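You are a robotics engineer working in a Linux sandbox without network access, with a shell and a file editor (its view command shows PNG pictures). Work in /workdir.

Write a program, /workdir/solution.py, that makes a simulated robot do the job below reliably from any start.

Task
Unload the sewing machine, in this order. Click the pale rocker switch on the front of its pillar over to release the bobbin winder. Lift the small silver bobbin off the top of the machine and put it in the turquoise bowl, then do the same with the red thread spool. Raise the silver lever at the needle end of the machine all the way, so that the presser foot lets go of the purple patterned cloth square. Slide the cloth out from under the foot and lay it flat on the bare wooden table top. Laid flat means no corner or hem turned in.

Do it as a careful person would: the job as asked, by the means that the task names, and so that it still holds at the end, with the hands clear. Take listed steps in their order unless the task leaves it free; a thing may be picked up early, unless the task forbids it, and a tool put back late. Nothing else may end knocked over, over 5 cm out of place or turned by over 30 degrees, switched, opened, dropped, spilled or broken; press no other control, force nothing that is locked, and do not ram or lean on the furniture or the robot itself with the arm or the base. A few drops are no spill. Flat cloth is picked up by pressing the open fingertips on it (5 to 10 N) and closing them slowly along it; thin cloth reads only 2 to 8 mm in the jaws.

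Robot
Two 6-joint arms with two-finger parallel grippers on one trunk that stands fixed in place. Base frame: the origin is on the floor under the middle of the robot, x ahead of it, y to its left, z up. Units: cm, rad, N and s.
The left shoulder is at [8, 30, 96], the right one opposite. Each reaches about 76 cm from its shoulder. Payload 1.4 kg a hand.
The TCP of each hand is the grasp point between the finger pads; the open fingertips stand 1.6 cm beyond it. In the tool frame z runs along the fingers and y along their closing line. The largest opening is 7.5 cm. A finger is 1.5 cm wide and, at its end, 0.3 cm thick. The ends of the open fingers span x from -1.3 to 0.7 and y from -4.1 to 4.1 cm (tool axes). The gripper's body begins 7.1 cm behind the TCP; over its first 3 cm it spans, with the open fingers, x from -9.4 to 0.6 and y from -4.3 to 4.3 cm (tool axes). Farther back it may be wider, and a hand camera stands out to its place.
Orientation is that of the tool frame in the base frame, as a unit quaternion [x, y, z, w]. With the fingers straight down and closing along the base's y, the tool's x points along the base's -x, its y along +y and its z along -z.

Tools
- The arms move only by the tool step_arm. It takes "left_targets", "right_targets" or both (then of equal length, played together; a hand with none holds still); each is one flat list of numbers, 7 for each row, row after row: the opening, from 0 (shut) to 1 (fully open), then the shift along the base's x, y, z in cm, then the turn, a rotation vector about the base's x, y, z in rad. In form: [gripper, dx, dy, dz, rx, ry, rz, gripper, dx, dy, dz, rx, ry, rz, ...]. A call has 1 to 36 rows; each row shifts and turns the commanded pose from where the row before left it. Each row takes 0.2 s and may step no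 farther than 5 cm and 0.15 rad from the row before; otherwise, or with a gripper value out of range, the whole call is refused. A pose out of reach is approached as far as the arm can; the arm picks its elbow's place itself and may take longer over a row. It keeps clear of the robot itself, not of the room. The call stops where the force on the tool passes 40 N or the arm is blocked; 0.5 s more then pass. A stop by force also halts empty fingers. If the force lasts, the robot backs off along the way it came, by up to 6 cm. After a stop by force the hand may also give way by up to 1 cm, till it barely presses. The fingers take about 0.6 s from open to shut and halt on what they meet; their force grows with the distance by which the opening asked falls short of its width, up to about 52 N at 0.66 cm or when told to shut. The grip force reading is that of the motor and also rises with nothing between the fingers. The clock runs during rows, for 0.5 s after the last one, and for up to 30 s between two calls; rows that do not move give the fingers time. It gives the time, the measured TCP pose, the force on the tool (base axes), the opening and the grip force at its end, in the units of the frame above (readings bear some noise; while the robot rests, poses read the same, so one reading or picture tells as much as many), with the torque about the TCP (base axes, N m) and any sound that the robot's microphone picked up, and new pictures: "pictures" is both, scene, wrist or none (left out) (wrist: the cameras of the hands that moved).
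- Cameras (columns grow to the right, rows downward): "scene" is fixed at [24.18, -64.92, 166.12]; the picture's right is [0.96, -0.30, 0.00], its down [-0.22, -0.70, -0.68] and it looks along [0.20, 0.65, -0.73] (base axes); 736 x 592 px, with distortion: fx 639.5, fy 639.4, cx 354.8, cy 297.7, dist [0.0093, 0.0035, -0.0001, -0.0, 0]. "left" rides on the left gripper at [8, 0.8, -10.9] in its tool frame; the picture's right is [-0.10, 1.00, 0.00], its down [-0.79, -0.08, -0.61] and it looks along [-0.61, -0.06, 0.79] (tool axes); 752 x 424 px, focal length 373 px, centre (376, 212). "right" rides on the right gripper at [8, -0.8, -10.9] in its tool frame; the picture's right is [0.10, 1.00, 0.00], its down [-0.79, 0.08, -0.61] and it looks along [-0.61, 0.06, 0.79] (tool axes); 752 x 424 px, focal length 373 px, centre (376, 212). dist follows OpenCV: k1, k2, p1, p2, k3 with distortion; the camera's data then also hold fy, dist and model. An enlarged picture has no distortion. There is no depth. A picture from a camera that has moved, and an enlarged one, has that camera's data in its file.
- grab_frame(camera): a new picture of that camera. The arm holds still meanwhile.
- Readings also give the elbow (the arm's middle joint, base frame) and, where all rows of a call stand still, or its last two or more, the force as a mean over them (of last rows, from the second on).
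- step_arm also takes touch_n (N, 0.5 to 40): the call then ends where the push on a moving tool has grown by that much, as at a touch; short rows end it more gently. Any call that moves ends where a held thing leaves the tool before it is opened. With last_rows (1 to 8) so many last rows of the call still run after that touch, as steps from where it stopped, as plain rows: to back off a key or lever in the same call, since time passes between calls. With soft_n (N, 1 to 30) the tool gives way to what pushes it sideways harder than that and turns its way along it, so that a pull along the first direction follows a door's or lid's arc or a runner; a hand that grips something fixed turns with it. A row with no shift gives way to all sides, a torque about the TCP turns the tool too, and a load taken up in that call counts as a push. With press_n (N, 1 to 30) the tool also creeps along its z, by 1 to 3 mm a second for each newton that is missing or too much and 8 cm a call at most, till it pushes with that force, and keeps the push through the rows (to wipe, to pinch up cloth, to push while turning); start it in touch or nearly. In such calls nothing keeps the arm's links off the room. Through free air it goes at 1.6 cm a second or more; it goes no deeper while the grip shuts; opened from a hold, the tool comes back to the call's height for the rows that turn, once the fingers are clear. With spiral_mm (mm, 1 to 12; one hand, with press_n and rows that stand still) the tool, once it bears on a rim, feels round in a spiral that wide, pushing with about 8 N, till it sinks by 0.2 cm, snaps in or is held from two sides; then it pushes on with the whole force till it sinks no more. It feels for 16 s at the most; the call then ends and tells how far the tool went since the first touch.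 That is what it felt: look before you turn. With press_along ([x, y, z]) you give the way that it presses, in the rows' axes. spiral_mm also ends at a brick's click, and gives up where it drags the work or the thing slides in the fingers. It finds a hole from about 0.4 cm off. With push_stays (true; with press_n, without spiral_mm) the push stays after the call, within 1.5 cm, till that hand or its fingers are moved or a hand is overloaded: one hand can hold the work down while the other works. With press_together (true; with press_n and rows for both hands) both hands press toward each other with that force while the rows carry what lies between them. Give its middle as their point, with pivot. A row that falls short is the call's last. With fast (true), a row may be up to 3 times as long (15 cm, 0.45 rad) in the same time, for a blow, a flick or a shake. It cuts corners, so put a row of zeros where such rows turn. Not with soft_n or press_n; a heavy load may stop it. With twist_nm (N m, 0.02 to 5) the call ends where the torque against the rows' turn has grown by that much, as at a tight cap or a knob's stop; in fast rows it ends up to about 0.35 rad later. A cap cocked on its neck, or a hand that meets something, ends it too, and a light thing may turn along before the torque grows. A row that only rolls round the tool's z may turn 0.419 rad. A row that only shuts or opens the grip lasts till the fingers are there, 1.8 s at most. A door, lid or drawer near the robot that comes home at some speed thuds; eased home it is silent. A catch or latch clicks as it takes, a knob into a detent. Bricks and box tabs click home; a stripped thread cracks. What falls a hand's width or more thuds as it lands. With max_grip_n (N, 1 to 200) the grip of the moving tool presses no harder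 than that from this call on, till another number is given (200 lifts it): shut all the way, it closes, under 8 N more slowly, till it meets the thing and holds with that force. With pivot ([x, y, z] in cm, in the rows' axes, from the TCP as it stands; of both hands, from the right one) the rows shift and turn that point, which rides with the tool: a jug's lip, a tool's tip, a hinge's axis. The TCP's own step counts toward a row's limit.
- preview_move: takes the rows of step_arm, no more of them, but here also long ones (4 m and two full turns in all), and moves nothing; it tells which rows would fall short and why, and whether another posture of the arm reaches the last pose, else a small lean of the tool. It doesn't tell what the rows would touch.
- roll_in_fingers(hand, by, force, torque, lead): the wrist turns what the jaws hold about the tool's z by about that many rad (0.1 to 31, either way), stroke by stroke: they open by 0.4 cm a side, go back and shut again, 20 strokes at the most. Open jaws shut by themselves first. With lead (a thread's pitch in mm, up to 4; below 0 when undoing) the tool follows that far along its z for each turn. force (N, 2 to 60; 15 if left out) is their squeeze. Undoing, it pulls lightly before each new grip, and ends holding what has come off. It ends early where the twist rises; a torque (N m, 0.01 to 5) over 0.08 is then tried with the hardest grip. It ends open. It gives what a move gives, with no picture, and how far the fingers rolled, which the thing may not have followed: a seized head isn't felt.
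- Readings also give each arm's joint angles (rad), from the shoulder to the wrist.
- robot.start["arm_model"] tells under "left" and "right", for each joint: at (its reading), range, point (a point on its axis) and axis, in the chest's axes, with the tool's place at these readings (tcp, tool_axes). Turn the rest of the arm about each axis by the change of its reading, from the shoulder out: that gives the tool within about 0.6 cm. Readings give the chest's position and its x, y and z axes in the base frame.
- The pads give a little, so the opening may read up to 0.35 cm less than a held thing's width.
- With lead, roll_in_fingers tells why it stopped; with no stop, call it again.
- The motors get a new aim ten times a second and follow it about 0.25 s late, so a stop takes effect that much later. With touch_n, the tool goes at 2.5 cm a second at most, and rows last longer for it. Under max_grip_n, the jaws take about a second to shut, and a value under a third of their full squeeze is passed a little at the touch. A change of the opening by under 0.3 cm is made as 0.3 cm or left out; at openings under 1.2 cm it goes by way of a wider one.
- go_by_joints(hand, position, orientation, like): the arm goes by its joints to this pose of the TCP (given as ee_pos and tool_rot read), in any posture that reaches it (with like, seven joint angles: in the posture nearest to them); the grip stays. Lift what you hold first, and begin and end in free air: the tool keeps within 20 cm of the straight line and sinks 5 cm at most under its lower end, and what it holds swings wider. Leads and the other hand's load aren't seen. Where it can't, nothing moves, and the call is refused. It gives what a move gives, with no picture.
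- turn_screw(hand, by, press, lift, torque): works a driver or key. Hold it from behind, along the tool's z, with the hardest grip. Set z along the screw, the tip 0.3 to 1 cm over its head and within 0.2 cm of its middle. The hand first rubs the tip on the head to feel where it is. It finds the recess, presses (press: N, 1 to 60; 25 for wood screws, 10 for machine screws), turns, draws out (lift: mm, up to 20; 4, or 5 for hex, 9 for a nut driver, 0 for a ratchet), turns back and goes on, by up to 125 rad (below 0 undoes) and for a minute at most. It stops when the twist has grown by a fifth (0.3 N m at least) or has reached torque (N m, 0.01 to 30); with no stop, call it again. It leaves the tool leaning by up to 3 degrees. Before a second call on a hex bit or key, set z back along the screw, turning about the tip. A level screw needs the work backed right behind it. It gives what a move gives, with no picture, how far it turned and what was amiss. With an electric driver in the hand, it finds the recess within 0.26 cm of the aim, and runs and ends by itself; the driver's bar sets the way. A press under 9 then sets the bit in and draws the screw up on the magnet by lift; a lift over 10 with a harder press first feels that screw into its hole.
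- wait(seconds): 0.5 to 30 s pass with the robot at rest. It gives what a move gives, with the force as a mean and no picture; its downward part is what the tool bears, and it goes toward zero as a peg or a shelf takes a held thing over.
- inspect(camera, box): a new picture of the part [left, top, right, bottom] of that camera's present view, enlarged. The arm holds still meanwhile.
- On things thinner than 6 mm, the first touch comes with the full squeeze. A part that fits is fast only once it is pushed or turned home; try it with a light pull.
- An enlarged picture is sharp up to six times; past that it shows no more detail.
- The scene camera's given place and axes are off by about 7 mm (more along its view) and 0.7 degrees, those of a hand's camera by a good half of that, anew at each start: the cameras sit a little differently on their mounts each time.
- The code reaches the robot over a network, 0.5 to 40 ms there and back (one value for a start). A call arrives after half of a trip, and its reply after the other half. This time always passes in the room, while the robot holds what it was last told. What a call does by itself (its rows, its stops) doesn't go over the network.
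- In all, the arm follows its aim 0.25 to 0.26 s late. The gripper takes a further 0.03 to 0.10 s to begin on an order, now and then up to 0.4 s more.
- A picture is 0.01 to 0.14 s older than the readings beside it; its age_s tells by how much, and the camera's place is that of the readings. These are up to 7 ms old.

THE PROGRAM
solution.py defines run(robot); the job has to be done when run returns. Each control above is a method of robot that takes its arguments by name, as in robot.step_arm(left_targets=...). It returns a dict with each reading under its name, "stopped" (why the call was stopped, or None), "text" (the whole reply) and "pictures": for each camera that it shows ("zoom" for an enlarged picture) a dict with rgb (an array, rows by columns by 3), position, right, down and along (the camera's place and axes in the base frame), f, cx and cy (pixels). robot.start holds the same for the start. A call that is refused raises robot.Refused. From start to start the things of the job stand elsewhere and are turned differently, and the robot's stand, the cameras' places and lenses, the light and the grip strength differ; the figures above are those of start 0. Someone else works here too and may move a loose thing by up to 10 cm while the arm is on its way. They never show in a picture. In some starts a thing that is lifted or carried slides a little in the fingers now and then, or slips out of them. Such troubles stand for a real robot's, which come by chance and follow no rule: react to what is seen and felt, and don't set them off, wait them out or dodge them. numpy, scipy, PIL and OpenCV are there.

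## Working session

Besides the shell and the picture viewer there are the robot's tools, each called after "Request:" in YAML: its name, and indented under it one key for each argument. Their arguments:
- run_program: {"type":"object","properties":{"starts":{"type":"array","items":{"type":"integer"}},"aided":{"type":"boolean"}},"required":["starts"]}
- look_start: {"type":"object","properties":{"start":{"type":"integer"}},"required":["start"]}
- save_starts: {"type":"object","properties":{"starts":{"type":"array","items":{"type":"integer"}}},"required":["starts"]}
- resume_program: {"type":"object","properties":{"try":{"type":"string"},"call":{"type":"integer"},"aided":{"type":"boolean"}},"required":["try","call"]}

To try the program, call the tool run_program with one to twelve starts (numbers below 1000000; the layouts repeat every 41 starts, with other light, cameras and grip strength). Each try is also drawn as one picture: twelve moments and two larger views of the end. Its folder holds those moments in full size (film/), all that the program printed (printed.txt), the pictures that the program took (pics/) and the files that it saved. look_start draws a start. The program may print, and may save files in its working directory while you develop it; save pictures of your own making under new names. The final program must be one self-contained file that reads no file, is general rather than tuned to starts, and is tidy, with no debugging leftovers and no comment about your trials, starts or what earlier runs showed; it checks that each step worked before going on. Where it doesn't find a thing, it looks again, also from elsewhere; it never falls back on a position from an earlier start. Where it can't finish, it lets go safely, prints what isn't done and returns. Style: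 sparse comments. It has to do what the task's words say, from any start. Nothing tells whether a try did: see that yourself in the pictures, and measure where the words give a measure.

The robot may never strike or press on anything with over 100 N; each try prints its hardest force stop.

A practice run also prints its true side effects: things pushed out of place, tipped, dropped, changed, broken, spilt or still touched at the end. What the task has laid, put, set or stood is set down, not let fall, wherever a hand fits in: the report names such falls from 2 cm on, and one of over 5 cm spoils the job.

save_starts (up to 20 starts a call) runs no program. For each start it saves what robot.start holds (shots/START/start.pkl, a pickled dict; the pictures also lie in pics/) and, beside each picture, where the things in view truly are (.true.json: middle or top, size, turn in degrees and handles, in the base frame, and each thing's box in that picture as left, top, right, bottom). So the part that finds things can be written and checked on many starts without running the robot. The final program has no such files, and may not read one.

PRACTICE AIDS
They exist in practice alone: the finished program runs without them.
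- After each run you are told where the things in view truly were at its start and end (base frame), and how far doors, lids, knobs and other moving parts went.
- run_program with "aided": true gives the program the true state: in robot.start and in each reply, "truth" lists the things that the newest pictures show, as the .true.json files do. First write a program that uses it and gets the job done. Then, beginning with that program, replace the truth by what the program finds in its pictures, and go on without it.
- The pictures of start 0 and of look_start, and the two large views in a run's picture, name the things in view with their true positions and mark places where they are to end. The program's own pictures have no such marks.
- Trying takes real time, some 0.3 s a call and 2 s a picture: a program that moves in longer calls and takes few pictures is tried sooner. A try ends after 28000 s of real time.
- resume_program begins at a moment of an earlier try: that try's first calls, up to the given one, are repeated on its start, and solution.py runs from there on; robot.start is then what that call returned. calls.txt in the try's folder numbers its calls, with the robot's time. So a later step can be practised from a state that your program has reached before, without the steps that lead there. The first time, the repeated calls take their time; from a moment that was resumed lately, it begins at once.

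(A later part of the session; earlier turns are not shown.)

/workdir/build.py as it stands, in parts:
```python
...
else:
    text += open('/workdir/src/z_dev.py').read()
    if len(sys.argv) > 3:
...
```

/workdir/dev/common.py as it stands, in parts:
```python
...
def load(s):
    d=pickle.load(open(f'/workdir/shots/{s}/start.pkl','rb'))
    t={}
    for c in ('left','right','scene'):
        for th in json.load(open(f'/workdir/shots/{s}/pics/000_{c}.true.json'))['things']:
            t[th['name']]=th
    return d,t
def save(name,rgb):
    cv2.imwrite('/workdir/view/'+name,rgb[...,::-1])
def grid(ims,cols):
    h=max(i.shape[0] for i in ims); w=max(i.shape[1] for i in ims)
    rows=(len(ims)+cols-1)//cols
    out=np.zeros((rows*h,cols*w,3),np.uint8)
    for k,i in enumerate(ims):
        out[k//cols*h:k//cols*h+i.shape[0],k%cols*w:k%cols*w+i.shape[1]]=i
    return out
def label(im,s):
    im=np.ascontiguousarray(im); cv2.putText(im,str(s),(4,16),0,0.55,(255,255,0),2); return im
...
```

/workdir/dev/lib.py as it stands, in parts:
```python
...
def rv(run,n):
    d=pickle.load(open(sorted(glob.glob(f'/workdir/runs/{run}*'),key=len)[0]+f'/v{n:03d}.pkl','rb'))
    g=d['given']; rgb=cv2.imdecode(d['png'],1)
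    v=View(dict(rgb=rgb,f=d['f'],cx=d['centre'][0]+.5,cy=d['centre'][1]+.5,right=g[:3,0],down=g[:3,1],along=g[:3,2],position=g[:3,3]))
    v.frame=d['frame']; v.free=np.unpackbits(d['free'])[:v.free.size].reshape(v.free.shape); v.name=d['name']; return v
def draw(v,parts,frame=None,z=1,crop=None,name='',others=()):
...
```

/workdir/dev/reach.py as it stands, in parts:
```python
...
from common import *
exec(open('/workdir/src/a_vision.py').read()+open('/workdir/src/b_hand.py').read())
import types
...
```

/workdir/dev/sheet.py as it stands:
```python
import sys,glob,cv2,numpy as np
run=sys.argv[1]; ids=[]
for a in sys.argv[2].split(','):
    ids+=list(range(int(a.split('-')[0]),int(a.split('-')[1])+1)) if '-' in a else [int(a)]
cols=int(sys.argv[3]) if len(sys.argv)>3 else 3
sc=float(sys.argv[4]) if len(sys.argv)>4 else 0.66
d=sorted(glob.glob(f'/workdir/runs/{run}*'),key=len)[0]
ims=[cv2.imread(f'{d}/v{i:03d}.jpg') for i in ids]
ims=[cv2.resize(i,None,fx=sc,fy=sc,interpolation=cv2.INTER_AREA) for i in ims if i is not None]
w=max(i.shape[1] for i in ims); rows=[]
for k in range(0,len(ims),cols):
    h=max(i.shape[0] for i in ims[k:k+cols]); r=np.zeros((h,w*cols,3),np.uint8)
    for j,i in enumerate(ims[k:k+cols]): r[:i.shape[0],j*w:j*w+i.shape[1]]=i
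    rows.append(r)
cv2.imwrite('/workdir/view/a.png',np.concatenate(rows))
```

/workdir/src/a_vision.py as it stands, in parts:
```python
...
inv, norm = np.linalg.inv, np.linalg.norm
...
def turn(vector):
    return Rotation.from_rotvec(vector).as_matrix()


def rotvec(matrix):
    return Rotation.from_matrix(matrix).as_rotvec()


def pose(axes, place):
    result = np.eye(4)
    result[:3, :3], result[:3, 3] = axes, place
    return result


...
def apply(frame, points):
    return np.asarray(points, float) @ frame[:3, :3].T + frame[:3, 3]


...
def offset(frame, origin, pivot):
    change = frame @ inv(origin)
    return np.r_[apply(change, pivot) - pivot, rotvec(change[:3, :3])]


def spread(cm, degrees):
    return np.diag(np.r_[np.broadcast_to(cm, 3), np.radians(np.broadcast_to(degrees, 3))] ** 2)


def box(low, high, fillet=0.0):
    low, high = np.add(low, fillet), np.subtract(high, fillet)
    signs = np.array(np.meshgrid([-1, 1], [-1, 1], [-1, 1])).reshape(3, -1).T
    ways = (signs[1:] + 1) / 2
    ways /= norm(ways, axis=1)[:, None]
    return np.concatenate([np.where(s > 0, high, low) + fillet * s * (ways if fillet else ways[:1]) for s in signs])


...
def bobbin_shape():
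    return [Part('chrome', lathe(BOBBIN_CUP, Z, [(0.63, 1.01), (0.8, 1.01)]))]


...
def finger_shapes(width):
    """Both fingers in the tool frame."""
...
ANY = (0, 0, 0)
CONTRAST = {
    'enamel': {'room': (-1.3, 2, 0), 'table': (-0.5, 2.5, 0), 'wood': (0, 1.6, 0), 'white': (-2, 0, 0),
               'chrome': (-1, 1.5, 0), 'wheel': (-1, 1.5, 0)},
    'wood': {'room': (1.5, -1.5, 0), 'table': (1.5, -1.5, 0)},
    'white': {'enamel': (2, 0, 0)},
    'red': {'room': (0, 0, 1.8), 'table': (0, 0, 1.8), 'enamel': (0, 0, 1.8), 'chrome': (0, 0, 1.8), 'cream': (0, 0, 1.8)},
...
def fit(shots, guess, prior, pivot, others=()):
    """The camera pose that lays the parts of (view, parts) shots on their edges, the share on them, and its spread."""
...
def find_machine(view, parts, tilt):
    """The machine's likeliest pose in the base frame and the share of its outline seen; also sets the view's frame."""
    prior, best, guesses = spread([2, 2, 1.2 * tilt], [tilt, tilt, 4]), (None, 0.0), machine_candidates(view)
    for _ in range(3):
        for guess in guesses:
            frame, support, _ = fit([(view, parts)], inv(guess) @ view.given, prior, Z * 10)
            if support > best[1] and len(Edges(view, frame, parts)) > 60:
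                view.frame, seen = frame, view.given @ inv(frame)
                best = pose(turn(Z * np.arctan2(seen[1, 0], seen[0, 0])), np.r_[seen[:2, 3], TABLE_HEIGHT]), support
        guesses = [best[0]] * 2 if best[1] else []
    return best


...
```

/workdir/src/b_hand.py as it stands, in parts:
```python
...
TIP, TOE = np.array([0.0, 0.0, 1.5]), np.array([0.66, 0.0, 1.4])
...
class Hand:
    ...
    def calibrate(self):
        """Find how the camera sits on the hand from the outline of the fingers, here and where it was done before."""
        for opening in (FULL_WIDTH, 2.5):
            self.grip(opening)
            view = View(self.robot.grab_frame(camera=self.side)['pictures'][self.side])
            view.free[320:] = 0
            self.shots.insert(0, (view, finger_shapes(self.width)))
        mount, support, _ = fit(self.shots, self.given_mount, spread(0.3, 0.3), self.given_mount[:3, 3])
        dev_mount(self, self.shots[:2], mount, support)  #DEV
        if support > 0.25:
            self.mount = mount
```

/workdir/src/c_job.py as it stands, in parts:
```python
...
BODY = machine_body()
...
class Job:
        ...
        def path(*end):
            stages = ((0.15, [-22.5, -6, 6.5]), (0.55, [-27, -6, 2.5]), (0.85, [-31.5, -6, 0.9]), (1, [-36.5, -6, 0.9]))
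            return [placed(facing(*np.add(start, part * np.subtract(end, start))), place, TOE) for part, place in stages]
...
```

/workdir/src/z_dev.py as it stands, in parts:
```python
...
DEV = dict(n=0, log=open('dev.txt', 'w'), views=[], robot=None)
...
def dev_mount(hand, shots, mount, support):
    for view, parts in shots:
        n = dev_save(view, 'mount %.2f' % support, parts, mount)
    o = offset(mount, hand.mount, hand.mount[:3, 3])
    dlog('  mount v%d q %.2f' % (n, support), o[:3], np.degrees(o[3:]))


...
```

```bash
cd /workdir; grep -av "  err " runs/031_start27/dev.txt | sed -n '/STATE 3 /,$p' | grep -av "look v.*xxx" | cut -c1-190 | awk 'NR<48'; echo ...;  grep -av "  err " runs/031_start27/dev.txt | sed -n '/STATE 6 /,$p' | cut -c1-230
```

```text
=== STATE 3 time 59.6 2.6
  chose (np.float64(0.31440620959284477), (-20, 5, 0))
t61.5 r 7 d [3.25 1.6  6.31] 6  -> [ 9.79 -6.77 27.54] pitch 5 w 3.6 g 0.0 F [-3.69 -4.8  -0.8 ] 
  look v15 q 0.64 moved [-0.32  0.22 -0.06] joints [-0.5  0.6 -0.8 -0.7 -1.9  0.5] at [ 9.44 -6.5  27.57]
t63.2 r 5 d [ 3.82  1.13 -0.33] 2  -> [11.5  -2.94 27.23] pitch 5 w 3.6 g 0.1 F [-4.46 -5.44 -0.3 ] 
  look v16 q 0.59 moved [ 0.03 -0.07 -0.12] joints [-0.4  0.7 -0.9 -0.7 -1.9  0.5] at [11.56 -3.02 27.16]
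t64.7 r 4 d [ 2.71  1.44 -0.5 ] 1  -> [12.54 -0.18 26.57] pitch 5 w 3.6 g 0.0 F [-4.61 -6.71  0.4 ] 
t66.0 r 3 d [ 0.14 -0.34  1.45] 2  -> [12.67 -0.09 27.46] pitch 4 w 3.6 g 0.1 F [3.75 3.6  0.3 ] 
t67.1 r 3 d [-0.37  0.12 -0.93] 2  -> [12.55 -0.29 26.92] pitch 5 w 3.6 g 0.1 F [-0.14  0.   -0.3 ] 
  look v17 q 0.70 moved [-0.21  0.17 -0.1 ] joints [-0.4  0.9 -1.  -0.8 -1.8  0.6] at [12.35 -0.11 26.87]
t68.4 r 3 d [-0.2   0.09 -0.79] 2  -> [12.18 -0.2  26.07] pitch 7 w 3.6 g 0.1 F [ 0.07 -0.92  0.6 ] 
t69.5 r 3 d [ 0.16 -0.23  0.25] 1  -> [12.33 -0.26 26.09] pitch 7 w 3.6 g 0.1 F [-1.84 -0.7  -0.8 ] 
  look v18 q 0.67 moved [ 0.12 -0.12 -0.01] joints [-0.4  0.9 -1.  -0.8 -1.8  0.5] at [12.46 -0.39 26.1 ]
t72.4 r 3 d [0. 0. 0.] 0 {'max_grip_n': 25} -> [12.54 -0.43 26.07] pitch 8 w 0.0 g 0.0 F [-0.64  0.64 -0.6 ] 
t73.9 r 3 d [0. 0. 0.] 0  -> [12.54 -0.43 26.07] pitch 8 w 3.6 g 0.1 F [ 0.28 -0.    0.7 ] 
t75.0 r 3 d [-0.2   0.35 -0.47] 1  -> [12.27 -0.33 25.74] pitch 8 w 3.6 g 0.0 F [ 0.49 -0.21  0.5 ] 
t76.2 r 3 d [0.1  0.01 0.11] 1  -> [12.23 -0.25 25.72] pitch 8 w 3.6 g 0.0 F [-2.2  -1.91 -1.7 ] 
t77.3 r 3 d [ 0.15 -0.19  0.25] 1  -> [12.41 -0.32 25.83] pitch 8 w 3.6 g 0.1 F [-1.35 -2.47 -0.8 ] 
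  look v19 q 0.69 moved [-0.05  0.01 -0.02] joints [-0.4  0.9 -1.  -0.8 -1.8  0.5] at [12.37 -0.31 25.84]
t80.0 r 3 d [0. 0. 0.] 0 {'max_grip_n': 25} -> [12.61 -0.29 26.21] pitch 7 w 0.0 g 42.2 F [-1.56 -2.4  -0.5 ] 
t81.3 r 3 d [0. 0. 0.] 0  -> [12.58 -0.26 26.21] pitch 7 w 3.6 g 0.1 F [-0.57 -0.42 -0.9 ] 
t82.4 r 3 d [-0.37  0.22 -1.06] 2  -> [12.25 -0.32 25.56] pitch 9 w 3.6 g 0.1 F [2.48 1.48 1.4 ] 
t83.5 r 3 d [ 0.32 -0.41 -0.96] 4  -> [12.29 -0.23 25.03] pitch 6 w 3.6 g 0.0 F [-1.7   0.14  1.1 ] 
t84.6 r 3 d [ 0.33 -0.07  1.85] 3  -> [12.57 -0.23 25.7 ] pitch 5 w 3.6 g 0.0 F [-3.26 -3.53  0.5 ] 
t85.7 r 3 d [-0.22  0.16 -0.24] 1  -> [12.45 -0.2  25.68] pitch 5 w 3.6 g 0.1 F [-1.49 -0.07  0.3 ] 
  look v20 q 0.63 moved [-0.14  0.13 -0.06] joints [-0.4  1.  -1.  -0.8 -1.8  0.6] at [12.33 -0.07 25.65]
t87.8 r 3 d [0. 0. 0.] 0 {'max_grip_n': 25} -> [12.45 -0.13 25.76] pitch 5 w 1.88 g 21.0 F [-3.75 -3.6   0.7 ] 
=== STATE gripped time 87.8 2.6
t89.6 r 6 d [0.27 0.04 2.85] 4  -> [12.41 -0.04 26.04] pitch 4 w 1.88 g 21.9 F [-0.36 -1.91 -0.4 ] 
t91.3 r 6 d [0.08 0.02 2.89] 4 {'press_n': 4.0, 'press_along': [0.0, 0.0, 1.0]} -> [12.78  0.33 31.47] pitch -2 w 1.88 g 21.4 F [-0.28 -0.28 -3.  ] 
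  TRUTH bobbin [12.87  0.42 30.8 ] {'tilt': 4} 
t93.1 r 6 d [-10.82  -5.91  -1.26] 12  -> [  9.42 -11.33  31.73] pitch 8 w 1.88 g 21.6 F [6.02 6.71 0.8 ] 
  chose (np.float64(0.25809698691149235), (np.float64(-50.198861655291786), 60))
t96.2 r 13 d [ -5.03  -8.2  -19.44] 59  -> [ 11.18 -20.46  12.65] pitch 59 w 1.88 g 21.0 F [-4.74 -4.02 -1.5 ] 
t97.3 r 3 d [ 0.39  0.04 -1.69] 1  -> [ 11.31 -20.3   10.62] pitch 60 w 1.88 g 21.1 F [-4.74 -3.88 -0.4 ] 
  look v22 q 0.94 moved [-0.24  0.31  0.76] joints [-0.4  0.7 -0.9 -0.6 -2.   0.5] at [ 11.21 -20.05  11.62]
  bowl [ 13.76 -18.38  -0.  ]
t99.2 r 6 d [ 2.93 -0.75 -4.21] 1  -> [ 13.68 -18.52   7.42] pitch 60 w 1.88 g 21.3 F [-8.29 -7.27  0.8 ] 
  look v23 q 0.85 moved [-0.01  0.11  0.13] joints [-0.4  0.6 -0.8 -0.5 -2.   0.5] at [ 13.72 -18.45   7.49]
  bowl [ 13.81 -18.45   0.  ]
t101.1 r 6 d [ 1.22 -0.06 -5.77] 1  -> [ 14.97 -17.67   2.78] pitch 59 w 1.92 g 22.2 F [-5.67 -5.36  3.  ] 
  look v24 q 0.78 moved [-0.02 -0.01 -0.01] joints [-0.4  0.6 -0.8 -0.5 -2.   0.5] at [ 14.98 -17.72   2.7 ]
  bowl at floor None
t102.7 r 3 d [0. 0. 0.] 0  -> [ 15.2  -17.57   2.92] pitch 59 w 3.2 g 0.1 F [-2.9  -2.75  3.4 ] 
t104.4 r 6 d [-4.37  0.81 10.03] 0  -> [ 11.67 -20.12  11.02] pitch 60 w 3.2 g 0.1 F [ 5.59  4.02 -0.7 ] 
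  look v25 q 0.95 moved [ 0.06 -0.08  0.06] joints [-0.4  0.6 -0.8 -0.6 -2.   0.5] at [ 11.78 -20.26  11.  ]
  bowl after [ 14.7  -17.75  -0.  ]
...
=== STATE 6 time 170.5 2.6
t171.6 l 3 d [0. 0. 0.] 0  -> [-59.56   6.34  29.91] pitch 70 w 7.52 g 0.1 F [ 0.    0.71 -0.6 ] 
t173.2 l 3 d [0. 0. 0.] 0  -> [-59.56   6.33  29.91] pitch 70 w 2.52 g 0.1 F [ 0.78  0.21 -0.7 ] 
  mount v44 q 0.78 [ 0.32 -0.19 -0.27] [ 0.09  0.02 -0.01]
  chose (np.float64(0.3898227705826549), (-60, 65))
t176.6 l 14 d [  7.08 -33.64  -4.14] 25  -> [-30.92 -12.39  25.95] pitch 65 w 7.48 g 0.1 F [-5.23  1.42 -3.8 ] 
  look v45 q 0.94 moved [-0.22 -0.38 -0.94] joints [-0.3  0.6  0.6  0.9 -0.1  1.4] at [-31.13 -12.77  25.01]
  CLOTH [[-19.4, -8.3, 5.9], [-6.9, -8.4, 6.2], [-5.6, 3.5, 6.2], [-18.6, 4.3, 6.2]] sides [12.61 12.48 11.94 12.99]
  corner [-19.33  -8.23   5.95] middle [-13.47  -2.59   6.19]
  chose (np.float64(0.14266095679165325), (-50, 25))
  chose (np.float64(0.2833761622288197), (-45, 58))
t179.9 l 13 d [ 13.65  -5.49 -14.44] 43  -> [-18.    -7.    10.14] pitch 25 w 4.0 g 0.1 F [-3.96  0.15  1.5 ] 
  look v47 q 0.79 moved [ 0.81 -0.27 -0.05] joints [ 0.   0.3  0.1  2.3 -0.3  2.3] at [-17.19  -7.27  10.1 ]
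t181.4 l 4 d [ 1.63  0.54 -1.72] 1  -> [-16.57  -5.75   8.36] pitch 25 w 4.0 g 0.1 F [-5.02  0.79  1.7 ] 
  look v48 q 0.72 moved [ 0.05  0.03 -0.03] joints [ 0.   0.3  0.1  2.3 -0.3  2.2] at [-16.53  -5.71   8.33]
t182.6 l 3 d [-0.05 -0.33 -0.85] 1  -> [-16.32  -5.84   7.49] pitch 25 w 4.0 g 0.0 F [-3.75  0.08  2.5 ] 
t184.3 l 6 d [-2.21  1.84 -4.68] 10  -> [-16.48  -6.     6.81] pitch 26 w 4.0 g 0.0 F [-4.81 -0.42  6.8 ] 
t188.8 l 14 d [0. 0. 0.] 0 {'max_grip_n': 200} -> [-16.05  -5.93   7.4 ] pitch 25 w 0.4 g 0.0 F [-0.57  0.   -1.4 ] stopped in row 11 (left hand): the held thing left the tool; the commanded pose is now the measured one
t190.7 l 6 d [0. 0. 0.] 0  -> [-16.07  -5.96   7.27] pitch 25 w 0.0 g 42.3 F [1.91 0.21 0.7 ] 
=== STATE pinched time 170.5 190.7
  TRUTH unsewn pot holder [-12.52  -1.48   5.8 ] {'lies_open': 1.0, 'top_z': 82.2} [[-19.4, -7.8, 5.9], [-6.8, -7.9, 5.8], [-5.8, 4.7, 5.8], [-18.6, 4.6, 5.8]]
```

```bash
cd /workdir; grep -a "mount\|machine \[" runs/031_start*/dev.txt; cat > dev/t20.py <<'E'
import sys; sys.path.insert(0,'/workdir/dev')
from lib import *
ims=[]
for run,ns in (('031_start27',(19,20)),('031_start14',None),('031_start40',None)):
    st=pickle.load(open(f'runs/{run}/state_gripped.pkl','rb')); h=st['hands']['right']
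    if ns is None:
        L=[l for l in open(f'runs/{run}/dev.txt',errors='ignore')]; i=[k for k,l in enumerate(L) if 'STATE gripped' in l][0]
        ns=[int([l for l in L[:i] if 'look v' in l][-1].split('look v')[1].split()[0])]; print(L[i-1][:150])
    for n in ns:
        v=rv(run,n); a=draw(v,BODY+bobbin_shape(),z=3)
        v.free[:]=1; b=draw(v,finger_shapes(3.6),h['mount'],z=3)
        m=(b[...,1]==255)&(b[...,0]==0)|((b[...,1]==0)&(b[...,0]==255)); a[m]=(255,255,0)
        ims.append(label(a[130*3:320*3,260*3:500*3],run+' %d'%n))
save('a.png',grid(ims,2))
E
python3 dev/t20.py
```

```text
runs/031_start14/dev.txt:  mount v2 q 0.77 [ 0.04 -0.13 -0.22] [ 0.09 -0.07 -0.01]
runs/031_start14/dev.txt:machine [64.51 -5.68 76.  ] q 0.6366559485530546
runs/031_start14/dev.txt:machine [64.81 -5.39 76.  ] q 0.6861111111111111
runs/031_start14/dev.txt:  mount v6 q 0.74 [ 0.02 -0.01 -0.01] [ 0.03 -0.07 -0.06]
runs/031_start14/dev.txt:  mount v39 q 0.77 [ 0.23 -0.21 -0.02] [0.12 0.04 0.01]
runs/031_start27/dev.txt:  mount v2 q 0.47 [0.45 0.13 0.15] [ 0.08  0.11 -0.02]
runs/031_start27/dev.txt:machine [ 64.62 -12.27  76.  ] q 0.8262295081967214
runs/031_start27/dev.txt:  mount v5 q 0.45 [ 0.01  0.01 -0.05] [0.08 0.03 0.  ]
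runs/031_start27/dev.txt:  mount v44 q 0.78 [ 0.32 -0.19 -0.27] [ 0.09  0.02 -0.01]
runs/031_start40/dev.txt:  mount v2 q 0.72 [-0.17 -0.33  0.38] [0.01 0.01 0.1 ]
runs/031_start40/dev.txt:machine [72.84 -2.76 76.  ] q 0.8615819209039548
runs/031_start40/dev.txt:  mount v5 q 0.65 [-0.01  0.02  0.06] [ 0.08 -0.07  0.12]
runs/031_start40/dev.txt:  mount v38 q 0.73 [ 0.29 -0.11 -0.05] [0.12 0.01 0.08]
t53.6 r 3 d [0. 0. 0.] 0 {'max_grip_n': 25} -> [12.47 -0.23 26.19] pitch 6 w 1.97 g 22.0 F [-1.13 -2.97  0.  ] 

t50.9 r 3 d [0. 0. 0.] 0 {'max_grip_n': 25} -> [11.91 -0.99 25.73] pitch -13 w 1.92 g 20.8 F [-1.06 -1.2   1.8 ] 
```

View /workdir/view/a.png

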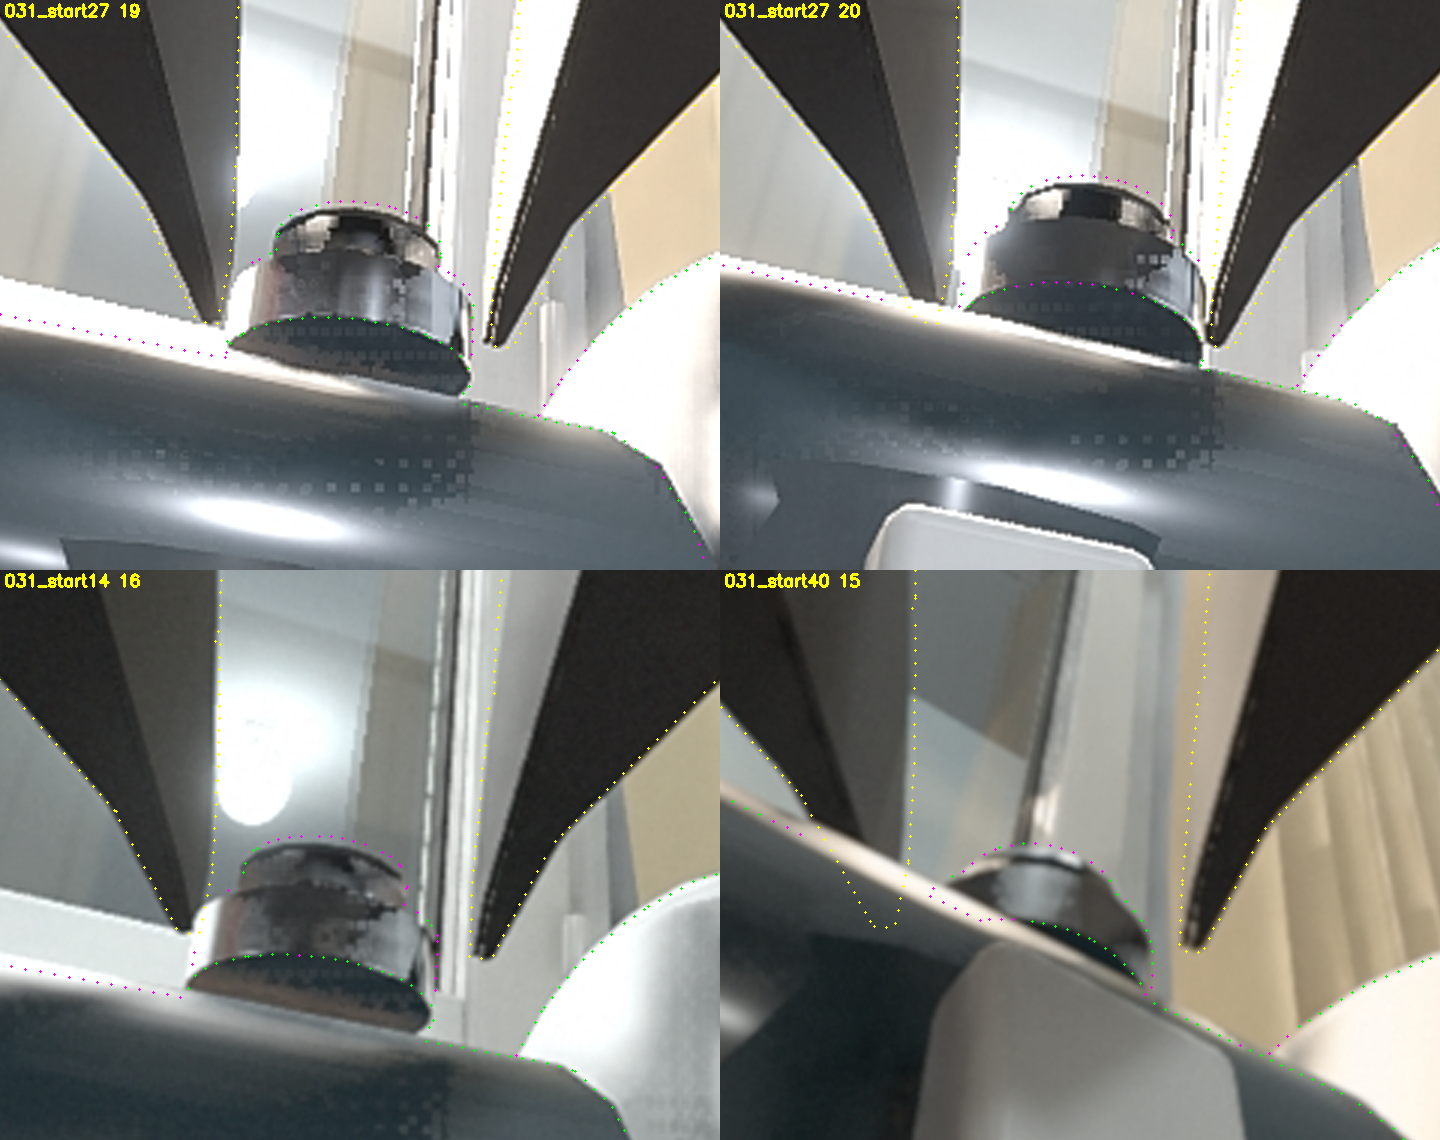

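```bash
cd /workdir; for r in runs/02[5-9]_start* runs/03*; do grep -a -B1 "max_grip_n': 25" $r/dev.txt | grep -av "^--" | awk -v r=${r:5} '/look/{sub(/.* at /,""); l=$0} /max_grip/{s=$0; sub(/.*-> /,"",s); sub(/ g .*/,"",s); if (s ~ /\[1[123]\./) print r, l, s}' | head -5; grep -a "TRUTH bobbin \[" $r/dev.txt | head -1 >/dev/null; done
```

```text
028_start0 [12.34 -0.34 26.18] [12.28 -0.4  26.07] pitch 8 w 1.98
028_start23 [12.45 -0.3  25.98] [12.45 -0.26 25.99] pitch 7 w 1.98
028_start4 [12.54 -0.39 26.17] [12.38 -0.43 25.98] pitch 6 w 2.01
030_start1 [12.31 -0.22 26.17] [12.32 -0.22 26.19] pitch -3 w 1.96
030_start23 [12.41 -0.2  26.05] [12.41 -0.26 25.89] pitch 8 w 1.98
030_start27 [12.31 -0.51 26.13] [12.31 -0.49 26.11] pitch 7 w 0.0
030_start27 [12.31 -0.38 25.97] [12.3  -0.38 25.96] pitch 7 w 0.0
030_start27 [12.26 -0.12 25.7 ] [12.35 -0.15 25.7 ] pitch 5 w 0.0
030_start27 [12.4  -0.26 25.41] [12.42 -0.22 25.55] pitch 5 w 0.08
030_start27 [12.48 -0.3  25.39] [12.39 -0.26 25.37] pitch 5 w 1.92
030_start30 [12.43 -0.31 26.18] [12.39 -0.28 26.2 ] pitch 7 w 1.97
030_start40 [12.32 -0.33 26.21] [12.3  -0.2  23.95] pitch -2 w 2.74
030_start40 [12.25 -0.6  23.22] [12.25 -0.53 24.53] pitch -4 w 2.87
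030_start40 [12.3  -0.33 28.06] [12.43 -0.11 24.49] pitch -7 w 2.83
030_start40 [12.05 -0.69 30.21] [12.03 -0.66 25.16] pitch -2 w 2.86
030_start40 [12.35  0.4  25.89] [12.59  0.35 25.84] pitch -4 w 1.95
030_start6 [12.33 -0.4  26.01] [12.34 -0.41 26.02] pitch 7 w 1.98
030_start8 [12.32 -0.41 26.02] [12.33 -0.41 25.98] pitch 7 w 2.02
031_start14 [12.52 -0.31 26.14] [12.47 -0.23 26.19] pitch 6 w 1.97
031_start27 [12.46 -0.39 26.1 ] [12.54 -0.43 26.07] pitch 8 w 0.0
031_start27 [12.37 -0.31 25.84] [12.61 -0.29 26.21] pitch 7 w 0.0
031_start27 [12.33 -0.07 25.65] [12.45 -0.13 25.76] pitch 5 w 1.88
031_start40 [11.9  -0.97 25.9 ] [11.91 -0.99 25.73] pitch -13 w 1.92
```

```bash
cd /workdir; cat > dev/t21.py <<'E'
import sys; sys.path.insert(0,'/workdir/dev')
from lib import *
import re
for run in ('031_start27','031_start14','031_start40'):
    st=pickle.load(open(f'runs/{run}/state_gripped.pkl','rb')); h=st['hands']['right']; m0=h['given_mount']
    ns=[int(x) for x in re.findall(r'mount v(\d+)',open(f'runs/{run}/dev.txt',errors='ignore').read())][:2]
    shots=[(rv(run,n+k),finger_shapes(w)) for n in ns[::-1] for k,w in ((-1,2.5),(0,7.5))]
    for c in ((-2.5,1.5,-2.5),(-3,0,0),ANY):
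        CONTRAST['finger']['room']=c
        for pr in (0.3,0.6):
            m,q,d=fit(shots,m0,spread(pr,0.3),m0[:3,3]); o=offset(m,m0,m0[:3,3])
            tip=apply(m0@inv(m),TOE)-TOE
            print(run,c,pr,'q %.2f'%q,o[:3],np.degrees(o[3:]),'tip',tip,'sd',np.sqrt(np.diag(d))[:3])
    if '27' in run:
        CONTRAST['finger']['room']=(-2.5,1.5,-2.5)
        save('a.png',grid([draw(v,p,h['mount'],z=1.5,crop=(100,40,640,300)) for v,p in shots],2))
E
python3 dev/t21.py
```

```text
031_start27 (-2.5, 1.5, -2.5) 0.3 q 0.45 [0.52 0.13 0.04] [ 0.14  0.13 -0.02] tip [-0.54 -0.11 -0.06] sd [0.08 0.05 0.13]
031_start27 (-2.5, 1.5, -2.5) 0.6 q 0.67 [ 1.    0.05 -0.65] [ 0.15 -0.02 -0.16] tip [-1.   -0.04  0.65] sd [0.04 0.06 0.07]
031_start27 (-3, 0, 0) 0.3 q 0.43 [0.49 0.13 0.08] [ 0.12  0.14 -0.02] tip [-0.52 -0.11 -0.1 ] sd [0.08 0.05 0.12]
031_start27 (-3, 0, 0) 0.6 q 0.65 [ 1.01  0.05 -0.65] [ 0.15 -0.03 -0.16] tip [-1.   -0.04  0.65] sd [0.04 0.06 0.07]
031_start27 (0, 0, 0) 0.3 q 0.44 [0.45 0.13 0.15] [ 0.06  0.12 -0.03] tip [-0.48 -0.12 -0.16] sd [0.09 0.06 0.15]
031_start27 (0, 0, 0) 0.6 q 0.73 [ 0.99  0.05 -0.66] [ 0.07  0.02 -0.09] tip [-1.   -0.05  0.66] sd [0.05 0.06 0.09]
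031_start14 (-2.5, 1.5, -2.5) 0.3 q 0.60 [ 0.05 -0.15 -0.24] [ 0.05 -0.09 -0.07] tip [-0.03  0.15  0.25] sd [0.04 0.06 0.06]
031_start14 (-2.5, 1.5, -2.5) 0.6 q 0.59 [ 0.05 -0.15 -0.26] [ 0.05 -0.09 -0.07] tip [-0.03  0.15  0.27] sd [0.04 0.06 0.06]
031_start14 (-3, 0, 0) 0.3 q 0.57 [ 0.05 -0.15 -0.23] [ 0.05 -0.11 -0.06] tip [-0.03  0.16  0.25] sd [0.04 0.06 0.06]
031_start14 (-3, 0, 0) 0.6 q 0.58 [ 0.05 -0.16 -0.25] [ 0.05 -0.1  -0.08] tip [-0.03  0.16  0.26] sd [0.04 0.06 0.06]
031_start14 (0, 0, 0) 0.3 q 0.56 [ 0.04 -0.15 -0.24] [ 0.04 -0.08 -0.02] tip [-0.02  0.15  0.25] sd [0.04 0.06 0.08]
031_start14 (0, 0, 0) 0.6 q 0.55 [ 0.05 -0.15 -0.27] [ 0.03 -0.07 -0.02] tip [-0.04  0.15  0.28] sd [0.04 0.06 0.08]
031_start40 (-2.5, 1.5, -2.5) 0.3 q 0.60 [-0.18 -0.3   0.41] [ 0.06 -0.04  0.26] tip [ 0.2   0.34 -0.41] sd [0.04 0.05 0.06]
031_start40 (-2.5, 1.5, -2.5) 0.6 q 0.60 [-0.21 -0.33  0.5 ] [ 0.02 -0.03  0.17] tip [ 0.22  0.35 -0.5 ] sd [0.04 0.05 0.06]
031_start40 (-3, 0, 0) 0.3 q 0.59 [-0.2  -0.3   0.41] [ 0.1  -0.01  0.18] tip [ 0.2   0.34 -0.41] sd [0.04 0.05 0.06]
031_start40 (-3, 0, 0) 0.6 q 0.59 [-0.21 -0.31  0.46] [ 0.08 -0.02  0.17] tip [ 0.22  0.35 -0.46] sd [0.04 0.05 0.06]
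031_start40 (0, 0, 0) 0.3 q 0.56 [-0.09 -0.34  0.21] [-0.11  0.    0.07] tip [ 0.09  0.33 -0.21] sd [0.06 0.06 0.11]
031_start40 (0, 0, 0) 0.6 q 0.61 [-0.19 -0.33  0.42] [-0.01 -0.05  0.15] tip [ 0.2   0.34 -0.42] sd [0.05 0.06 0.08]
```

```bash
cd /workdir; python3 - <<'E'
p='src/a_vision.py'; s=open(p).read()
s=s.replace('''def box(low, high''','''def spread_along(frame, cm):
    return block_diag(np.outer(frame[:3, 2], frame[:3, 2]) * cm ** 2, np.zeros((3, 3)))


def box(low, high''')
s=s.replace("""            frame, support, _ = fit([(view, parts)], inv(guess) @ view.given, prior, Z * 10)
""","""            camera = inv(guess) @ view.given
            frame, support, _ = fit([(view, parts)], camera, prior + spread_along(camera, 2), Z * 10)
""")
open(p,'w').write(s)
p='src/b_hand.py'; s=open(p).read()
s=s.replace("""        mount, support, _ = fit(self.shots, self.given_mount, spread(0.3, 0.3), self.given_mount[:3, 3])
""","""        given, best = self.given_mount, (self.mount, 0.25)
        prior = spread(0.35, 0.3) + spread_along(given, 0.8)
        for first in range(len(self.shots)):
            found = fit(self.shots[first:] + self.shots[:first], given, prior, given[:3, 3])
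            best = max(best, found, key=lambda item: item[1])
        mount, support = best[:2]  #DEV
""")
s=s.replace("""        if support > 0.25:
            self.mount = mount
""","""        self.mount = best[0]
""")
open(p,'w').write(s)
p='src/z_dev.py'; s=open(p).read()
s=s.replace("o = offset(mount, hand.mount, hand.mount[:3, 3])","o = offset(mount, hand.given_mount, hand.given_mount[:3, 3])")
open(p,'w').write(s)
E
cat > dev/t21.py <<'E'
import sys,os; sys.path.insert(0,'/workdir/dev')
from lib import *
import re
for run in ['031_start27','031_start14','031_start40','028_start0','028_start4']+['030_start%d'%i for i in (1,6,8,23,30)]:
    txt=open(f'runs/{run}/dev.txt',errors='ignore').read()
    ns=[int(x) for x in re.findall(r'mount v(\d+)',txt)]
    for side,n in (('r',ns[0]),('l',ns[-1])):
        sg=1 if side=='r' else -1
        m0=pose(turn(rotvec(np.c_[[sg*0.10,1.0,0.0],[-0.79,sg*0.08,-0.61],[-0.61,sg*0.06,0.79]])),[8,-0.8*sg,-10.9])
        ws=(2.5,7.5) if run[:3]=='031' else (7.5,2.5)
        shots=[(rv(run,n+k),finger_shapes(w)) for k,w in zip((-1,0),ws)]
        out=[]
        for f in (0,1):
            m,q,d=fit(shots[f:]+shots[:f],m0,spread(0.35,0.3)+spread_along(m0,0.8),m0[:3,3]); out.append('q %.2f %s'%(q,apply(m0@inv(m),TOE)-TOE))
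        print(run,side,*out)
E
python3 dev/t21.py; python3 dev/sheet.py 031_start27 7,8,9,24,45,47 2 0.9
```

```text
031_start27 r q 0.78 [-0.95 -0.03  0.49] q 0.78 [-0.95 -0.03  0.49]
031_start27 l q 0.78 [-0.42  0.26  0.4 ] q 0.78 [-0.42  0.26  0.4 ]
031_start14 r q 0.66 [-0.08  0.13  0.18] q 0.66 [-0.08  0.13  0.18]
031_start14 l q 0.71 [-0.23  0.15  0.12] q 0.71 [-0.23  0.15  0.12]
031_start40 r q 0.70 [ 0.28  0.3  -0.57] q 0.70 [ 0.28  0.3  -0.57]
031_start40 l q 0.67 [-0.17  0.16  0.17] q 0.66 [-0.17  0.16  0.17]
028_start0 r q 0.63 [ 0.25 -0.52  0.41] q 0.63 [ 0.25 -0.52  0.41]
028_start0 l q 0.67 [-0.32 -0.07  0.12] q 0.64 [-0.29 -0.06  0.2 ]
028_start4 r q 0.68 [ 0.11  0.08 -0.23] q 0.68 [ 0.11  0.08 -0.24]
028_start4 l q 0.80 [-0.25  0.06  0.36] q 0.80 [-0.25  0.06  0.37]
030_start1 r q 0.90 [-0.05 -0.33  0.26] q 0.90 [-0.05 -0.33  0.26]
030_start1 l q 0.78 [ 0.37 -0.26 -0.45] q 0.78 [ 0.37 -0.25 -0.46]
030_start6 r q 0.85 [-0.62  0.17  0.5 ] q 0.85 [-0.62  0.17  0.5 ]
030_start6 l q 0.90 [ 0.15 -0.08  0.09] q 0.90 [ 0.15 -0.08  0.09]
030_start8 r q 0.88 [-0.15 -0.21 -0.32] q 0.88 [-0.15 -0.21 -0.32]
030_start8 l q 0.73 [ 0.08 -0.34  0.3 ] q 0.73 [ 0.08 -0.34  0.3 ]
030_start23 r q 0.72 [-0.04  0.08  0.29] q 0.72 [-0.04  0.08  0.29]
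030_start23 l q 0.68 [-0.4   0.03  0.94] q 0.68 [-0.4   0.03  0.94]
030_start30 r q 0.58 [ 0.02  0.05 -0.17] q 0.58 [ 0.02  0.05 -0.17]
030_start30 l q 0.71 [ 0.04 -0.01  0.  ] q 0.71 [ 0.04 -0.01  0.  ]
```

View /workdir/view/a.png

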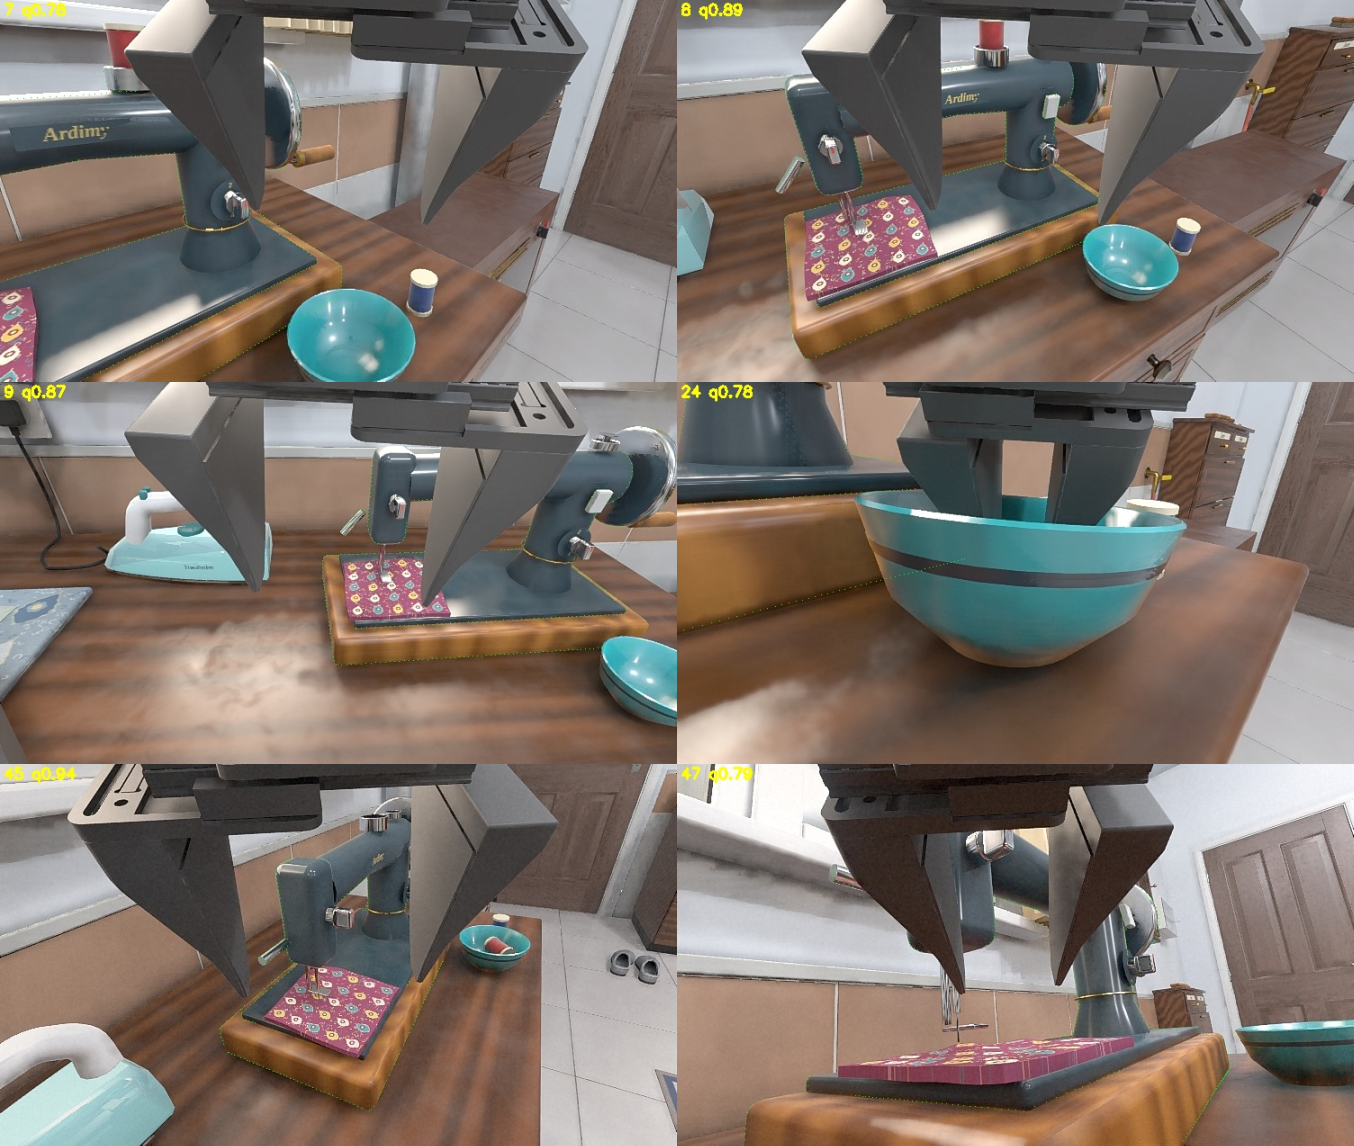

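```bash
cd /workdir; for s in 14 40; do grep -av "  err " runs/031_start$s/dev.txt | sed -n '/STATE 6 /,$p' | grep -av "look v\|chose\|mount" | tail -17 | cut -c1-200; done; python3 - <<'E'
import cv2,glob,numpy as np
ims=[]
for s in (14,40):
    fs=sorted(glob.glob(f'/workdir/runs/031_start{s}/v*.jpg'))
    ims.append(cv2.imread(fs[-2])[100:424,150:650])
cv2.imwrite('/workdir/view/a.png',cv2.resize(np.concatenate(ims,1),None,fx=1.4,fy=1.4))
E
```

```text
t151.7 l 3 d [-0.37  0.37 -1.43] 1  -> [-16.08  -5.94   7.41] pitch 25 w 3.98 g 0.1 F [ 1.06 -0.63  2.2 ] 
t153.4 l 6 d [-2.52  1.73 -4.51] 10  -> [-16.29  -6.12   6.75] pitch 26 w 3.98 g 0.2 F [ 0.78 -0.63  6.  ] 
t157.2 l 14 d [0. 0. 0.] 0 {'max_grip_n': 200} -> [-16.34  -6.03   6.73] pitch 26 w 0.42 g 39.8 F [-1.34 -0.36  7.  ] 
t159.0 l 6 d [ 2.58 -1.79  4.45] 10  -> [-16.16  -5.82   7.09] pitch 25 w 0.42 g 40.4 F [-1.91 -1.21  0.7 ] 
=== STATE pinched time 139.4 159.0
  TRUTH unsewn pot holder [-12.59  -1.98   5.9 ] {'lies_open': 0.86, 'top_z': 83.2} [[-19.5, -7.6, 6.9], [-8.7, -8.4, 5.8], [-5.9, 3.9, 5.8], [-18.5, 3.0, 5.8]]
t161.7 l 10 d [-5.41  4.19  1.35] 5  -> [-23.03  -6.81   7.81] pitch 30 w 0.42 g 39.6 F [ 2.62 -0.63 -2.1 ] 
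t163.8 l 8 d [-2.98  3.52 -4.63] 14  -> [-27.51  -6.36   3.99] pitch 43 w 0.42 g 39.5 F [-0.21  0.35 -0.2 ] 
t165.7 l 7 d [-2.71  3.1  -1.11] 9  -> [-31.47  -6.07   2.49] pitch 53 w 0.41 g 39.5 F [ 2.19  0.22 -2.1 ] 
t167.9 l 8 d [-3.65  3.71 -0.11] 5  -> [-36.48  -6.12   2.62] pitch 58 w 0.41 g 39.4 F [ 5.73  0.36 -2.3 ] 
  TRUTH unsewn pot holder [-33.16  -2.9    0.7 ] {'lies_open': 0.84, 'top_z': 80.4} [[-39.5, -7.8, 4.4], [-29.8, -9.5, 0.3], [-25.8, 2.5, 0.5], [-38.6, 2.4, 0.3]]
t169.7 l 3 d [0. 0. 0.] 0  -> [-36.46  -6.1    2.65] pitch 58 w 4.51 g 0.0 F [ 0.64 -0.21 -1.  ] 
t171.3 l 5 d [ 0.46 -0.34  6.5 ] 1  -> [-36.87  -6.33   8.68] pitch 58 w 4.51 g 0.1 F [ 2.97  1.   -3.3 ] 
t173.4 l 8 d [-8.93 -0.38 14.35] 17  -> [-42.78 -12.3   23.15] pitch 75 w 7.5 g 0.2 F [ 0.21  0.64 -1.7 ] 
  CLOTH [[-28.2, -9.7, 0.7], [-26.5, 2.8, 0.7], [-38.5, 2.9, 0.7], [-39.9, -9.1, 0.7]] sides [11.7  12.61 12.04 12.07]
  TRUTH unsewn pot holder [-32.88  -3.18   0.4 ] {'lies_open': 1.0, 'top_z': 77.2} [[-40.0, -9.3, 0.9], [-27.9, -9.8, 0.3], [-25.8, 2.6, 0.3], [-38.5, 3.0, 0.3]]
=== STATE 7 time 139.4 173.4
t149.6 l 3 d [-0.04  0.19 -1.52] 2  -> [-16.34  -5.89   7.08] pitch 25 w 4.0 g 0.0 F [0.14 0.14 1.4 ] 
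t151.3 l 6 d [-2.75  1.59 -5.13] 11  -> [-16.43  -6.06   6.68] pitch 26 w 4.0 g 0.1 F [-0.07 -0.07  7.3 ] 
t156.2 l 14 d [0. 0. 0.] 0 {'max_grip_n': 200} -> [-16.39  -6.02   6.67] pitch 26 w 0.41 g 48.2 F [-0.99 -0.71  7.4 ] 
t158.0 l 6 d [ 2.8  -1.62  5.12] 11  -> [-16.21  -5.83   7.14] pitch 24 w 0.41 g 48.1 F [ 0.14 -0.28  1.7 ] 
=== STATE pinched time 133.4 158.0
  TRUTH unsewn pot holder [-12.3   -2.12   6.  ] {'lies_open': 0.89, 'top_z': 83.5} [[-19.1, -7.2, 7.5], [-7.8, -8.6, 5.8], [-5.7, 3.9, 5.8], [-18.4, 2.8, 5.8]]
t160.7 l 10 d [-5.39  4.35  1.26] 5  -> [-23.49  -6.62   7.11] pitch 31 w 0.41 g 48.2 F [ 2.26  0.43 -3.  ] 
t162.8 l 8 d [-2.87  3.14 -4.  ] 13  -> [-27.56  -6.55   3.85] pitch 43 w 0.41 g 48.0 F [ 2.76 -0.21 -0.4 ] 
t164.8 l 7 d [-2.65  3.17 -1.09] 9  -> [-31.66  -6.17   2.54] pitch 53 w 0.41 g 48.2 F [ 3.96  0.29 -1.6 ] 
t166.7 l 7 d [-3.61  3.71 -0.29] 5  -> [-36.64  -6.04   2.48] pitch 58 w 0.41 g 46.9 F [ 3.82 -0.14 -2.1 ] 
  TRUTH unsewn pot holder [-32.39  -4.1    0.7 ] {'lies_open': 0.89, 'top_z': 80.5} [[-39.0, -7.3, 4.5], [-30.1, -11.5, 0.3], [-24.3, -0.4, 0.3], [-36.7, 2.3, 0.3]]
t168.3 l 3 d [0. 0. 0.] 0  -> [-36.93  -6.1    2.35] pitch 59 w 4.49 g 0.1 F [ 3.25  0.57 -2.2 ] 
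t169.9 l 5 d [ 0.43 -0.2   6.44] 1  -> [-37.13  -6.     8.3 ] pitch 59 w 4.49 g 0.0 F [ 0.5  -0.35 -1.8 ] 
t172.1 l 8 d [-8.98 -0.55 14.38] 16  -> [-42.86 -12.46  22.83] pitch 75 w 7.49 g 0.1 F [-0.35  0.78 -2.3 ] 
  CLOTH [[-29.7, -11.9, 0.7], [-24.6, -0.4, 0.7], [-36.4, 3.0, 0.7], [-40.5, -8.1, 0.7]] sides [11.41 12.55 12.28 11.79]
  TRUTH unsewn pot holder [-32.31  -4.17   0.4 ] {'lies_open': 1.0, 'top_z': 77.4} [[-40.6, -8.3, 1.3], [-29.1, -12.0, 0.3], [-24.2, -0.3, 0.3], [-36.5, 3.1, 0.3]]
=== STATE 7 time 133.4 172.1
```

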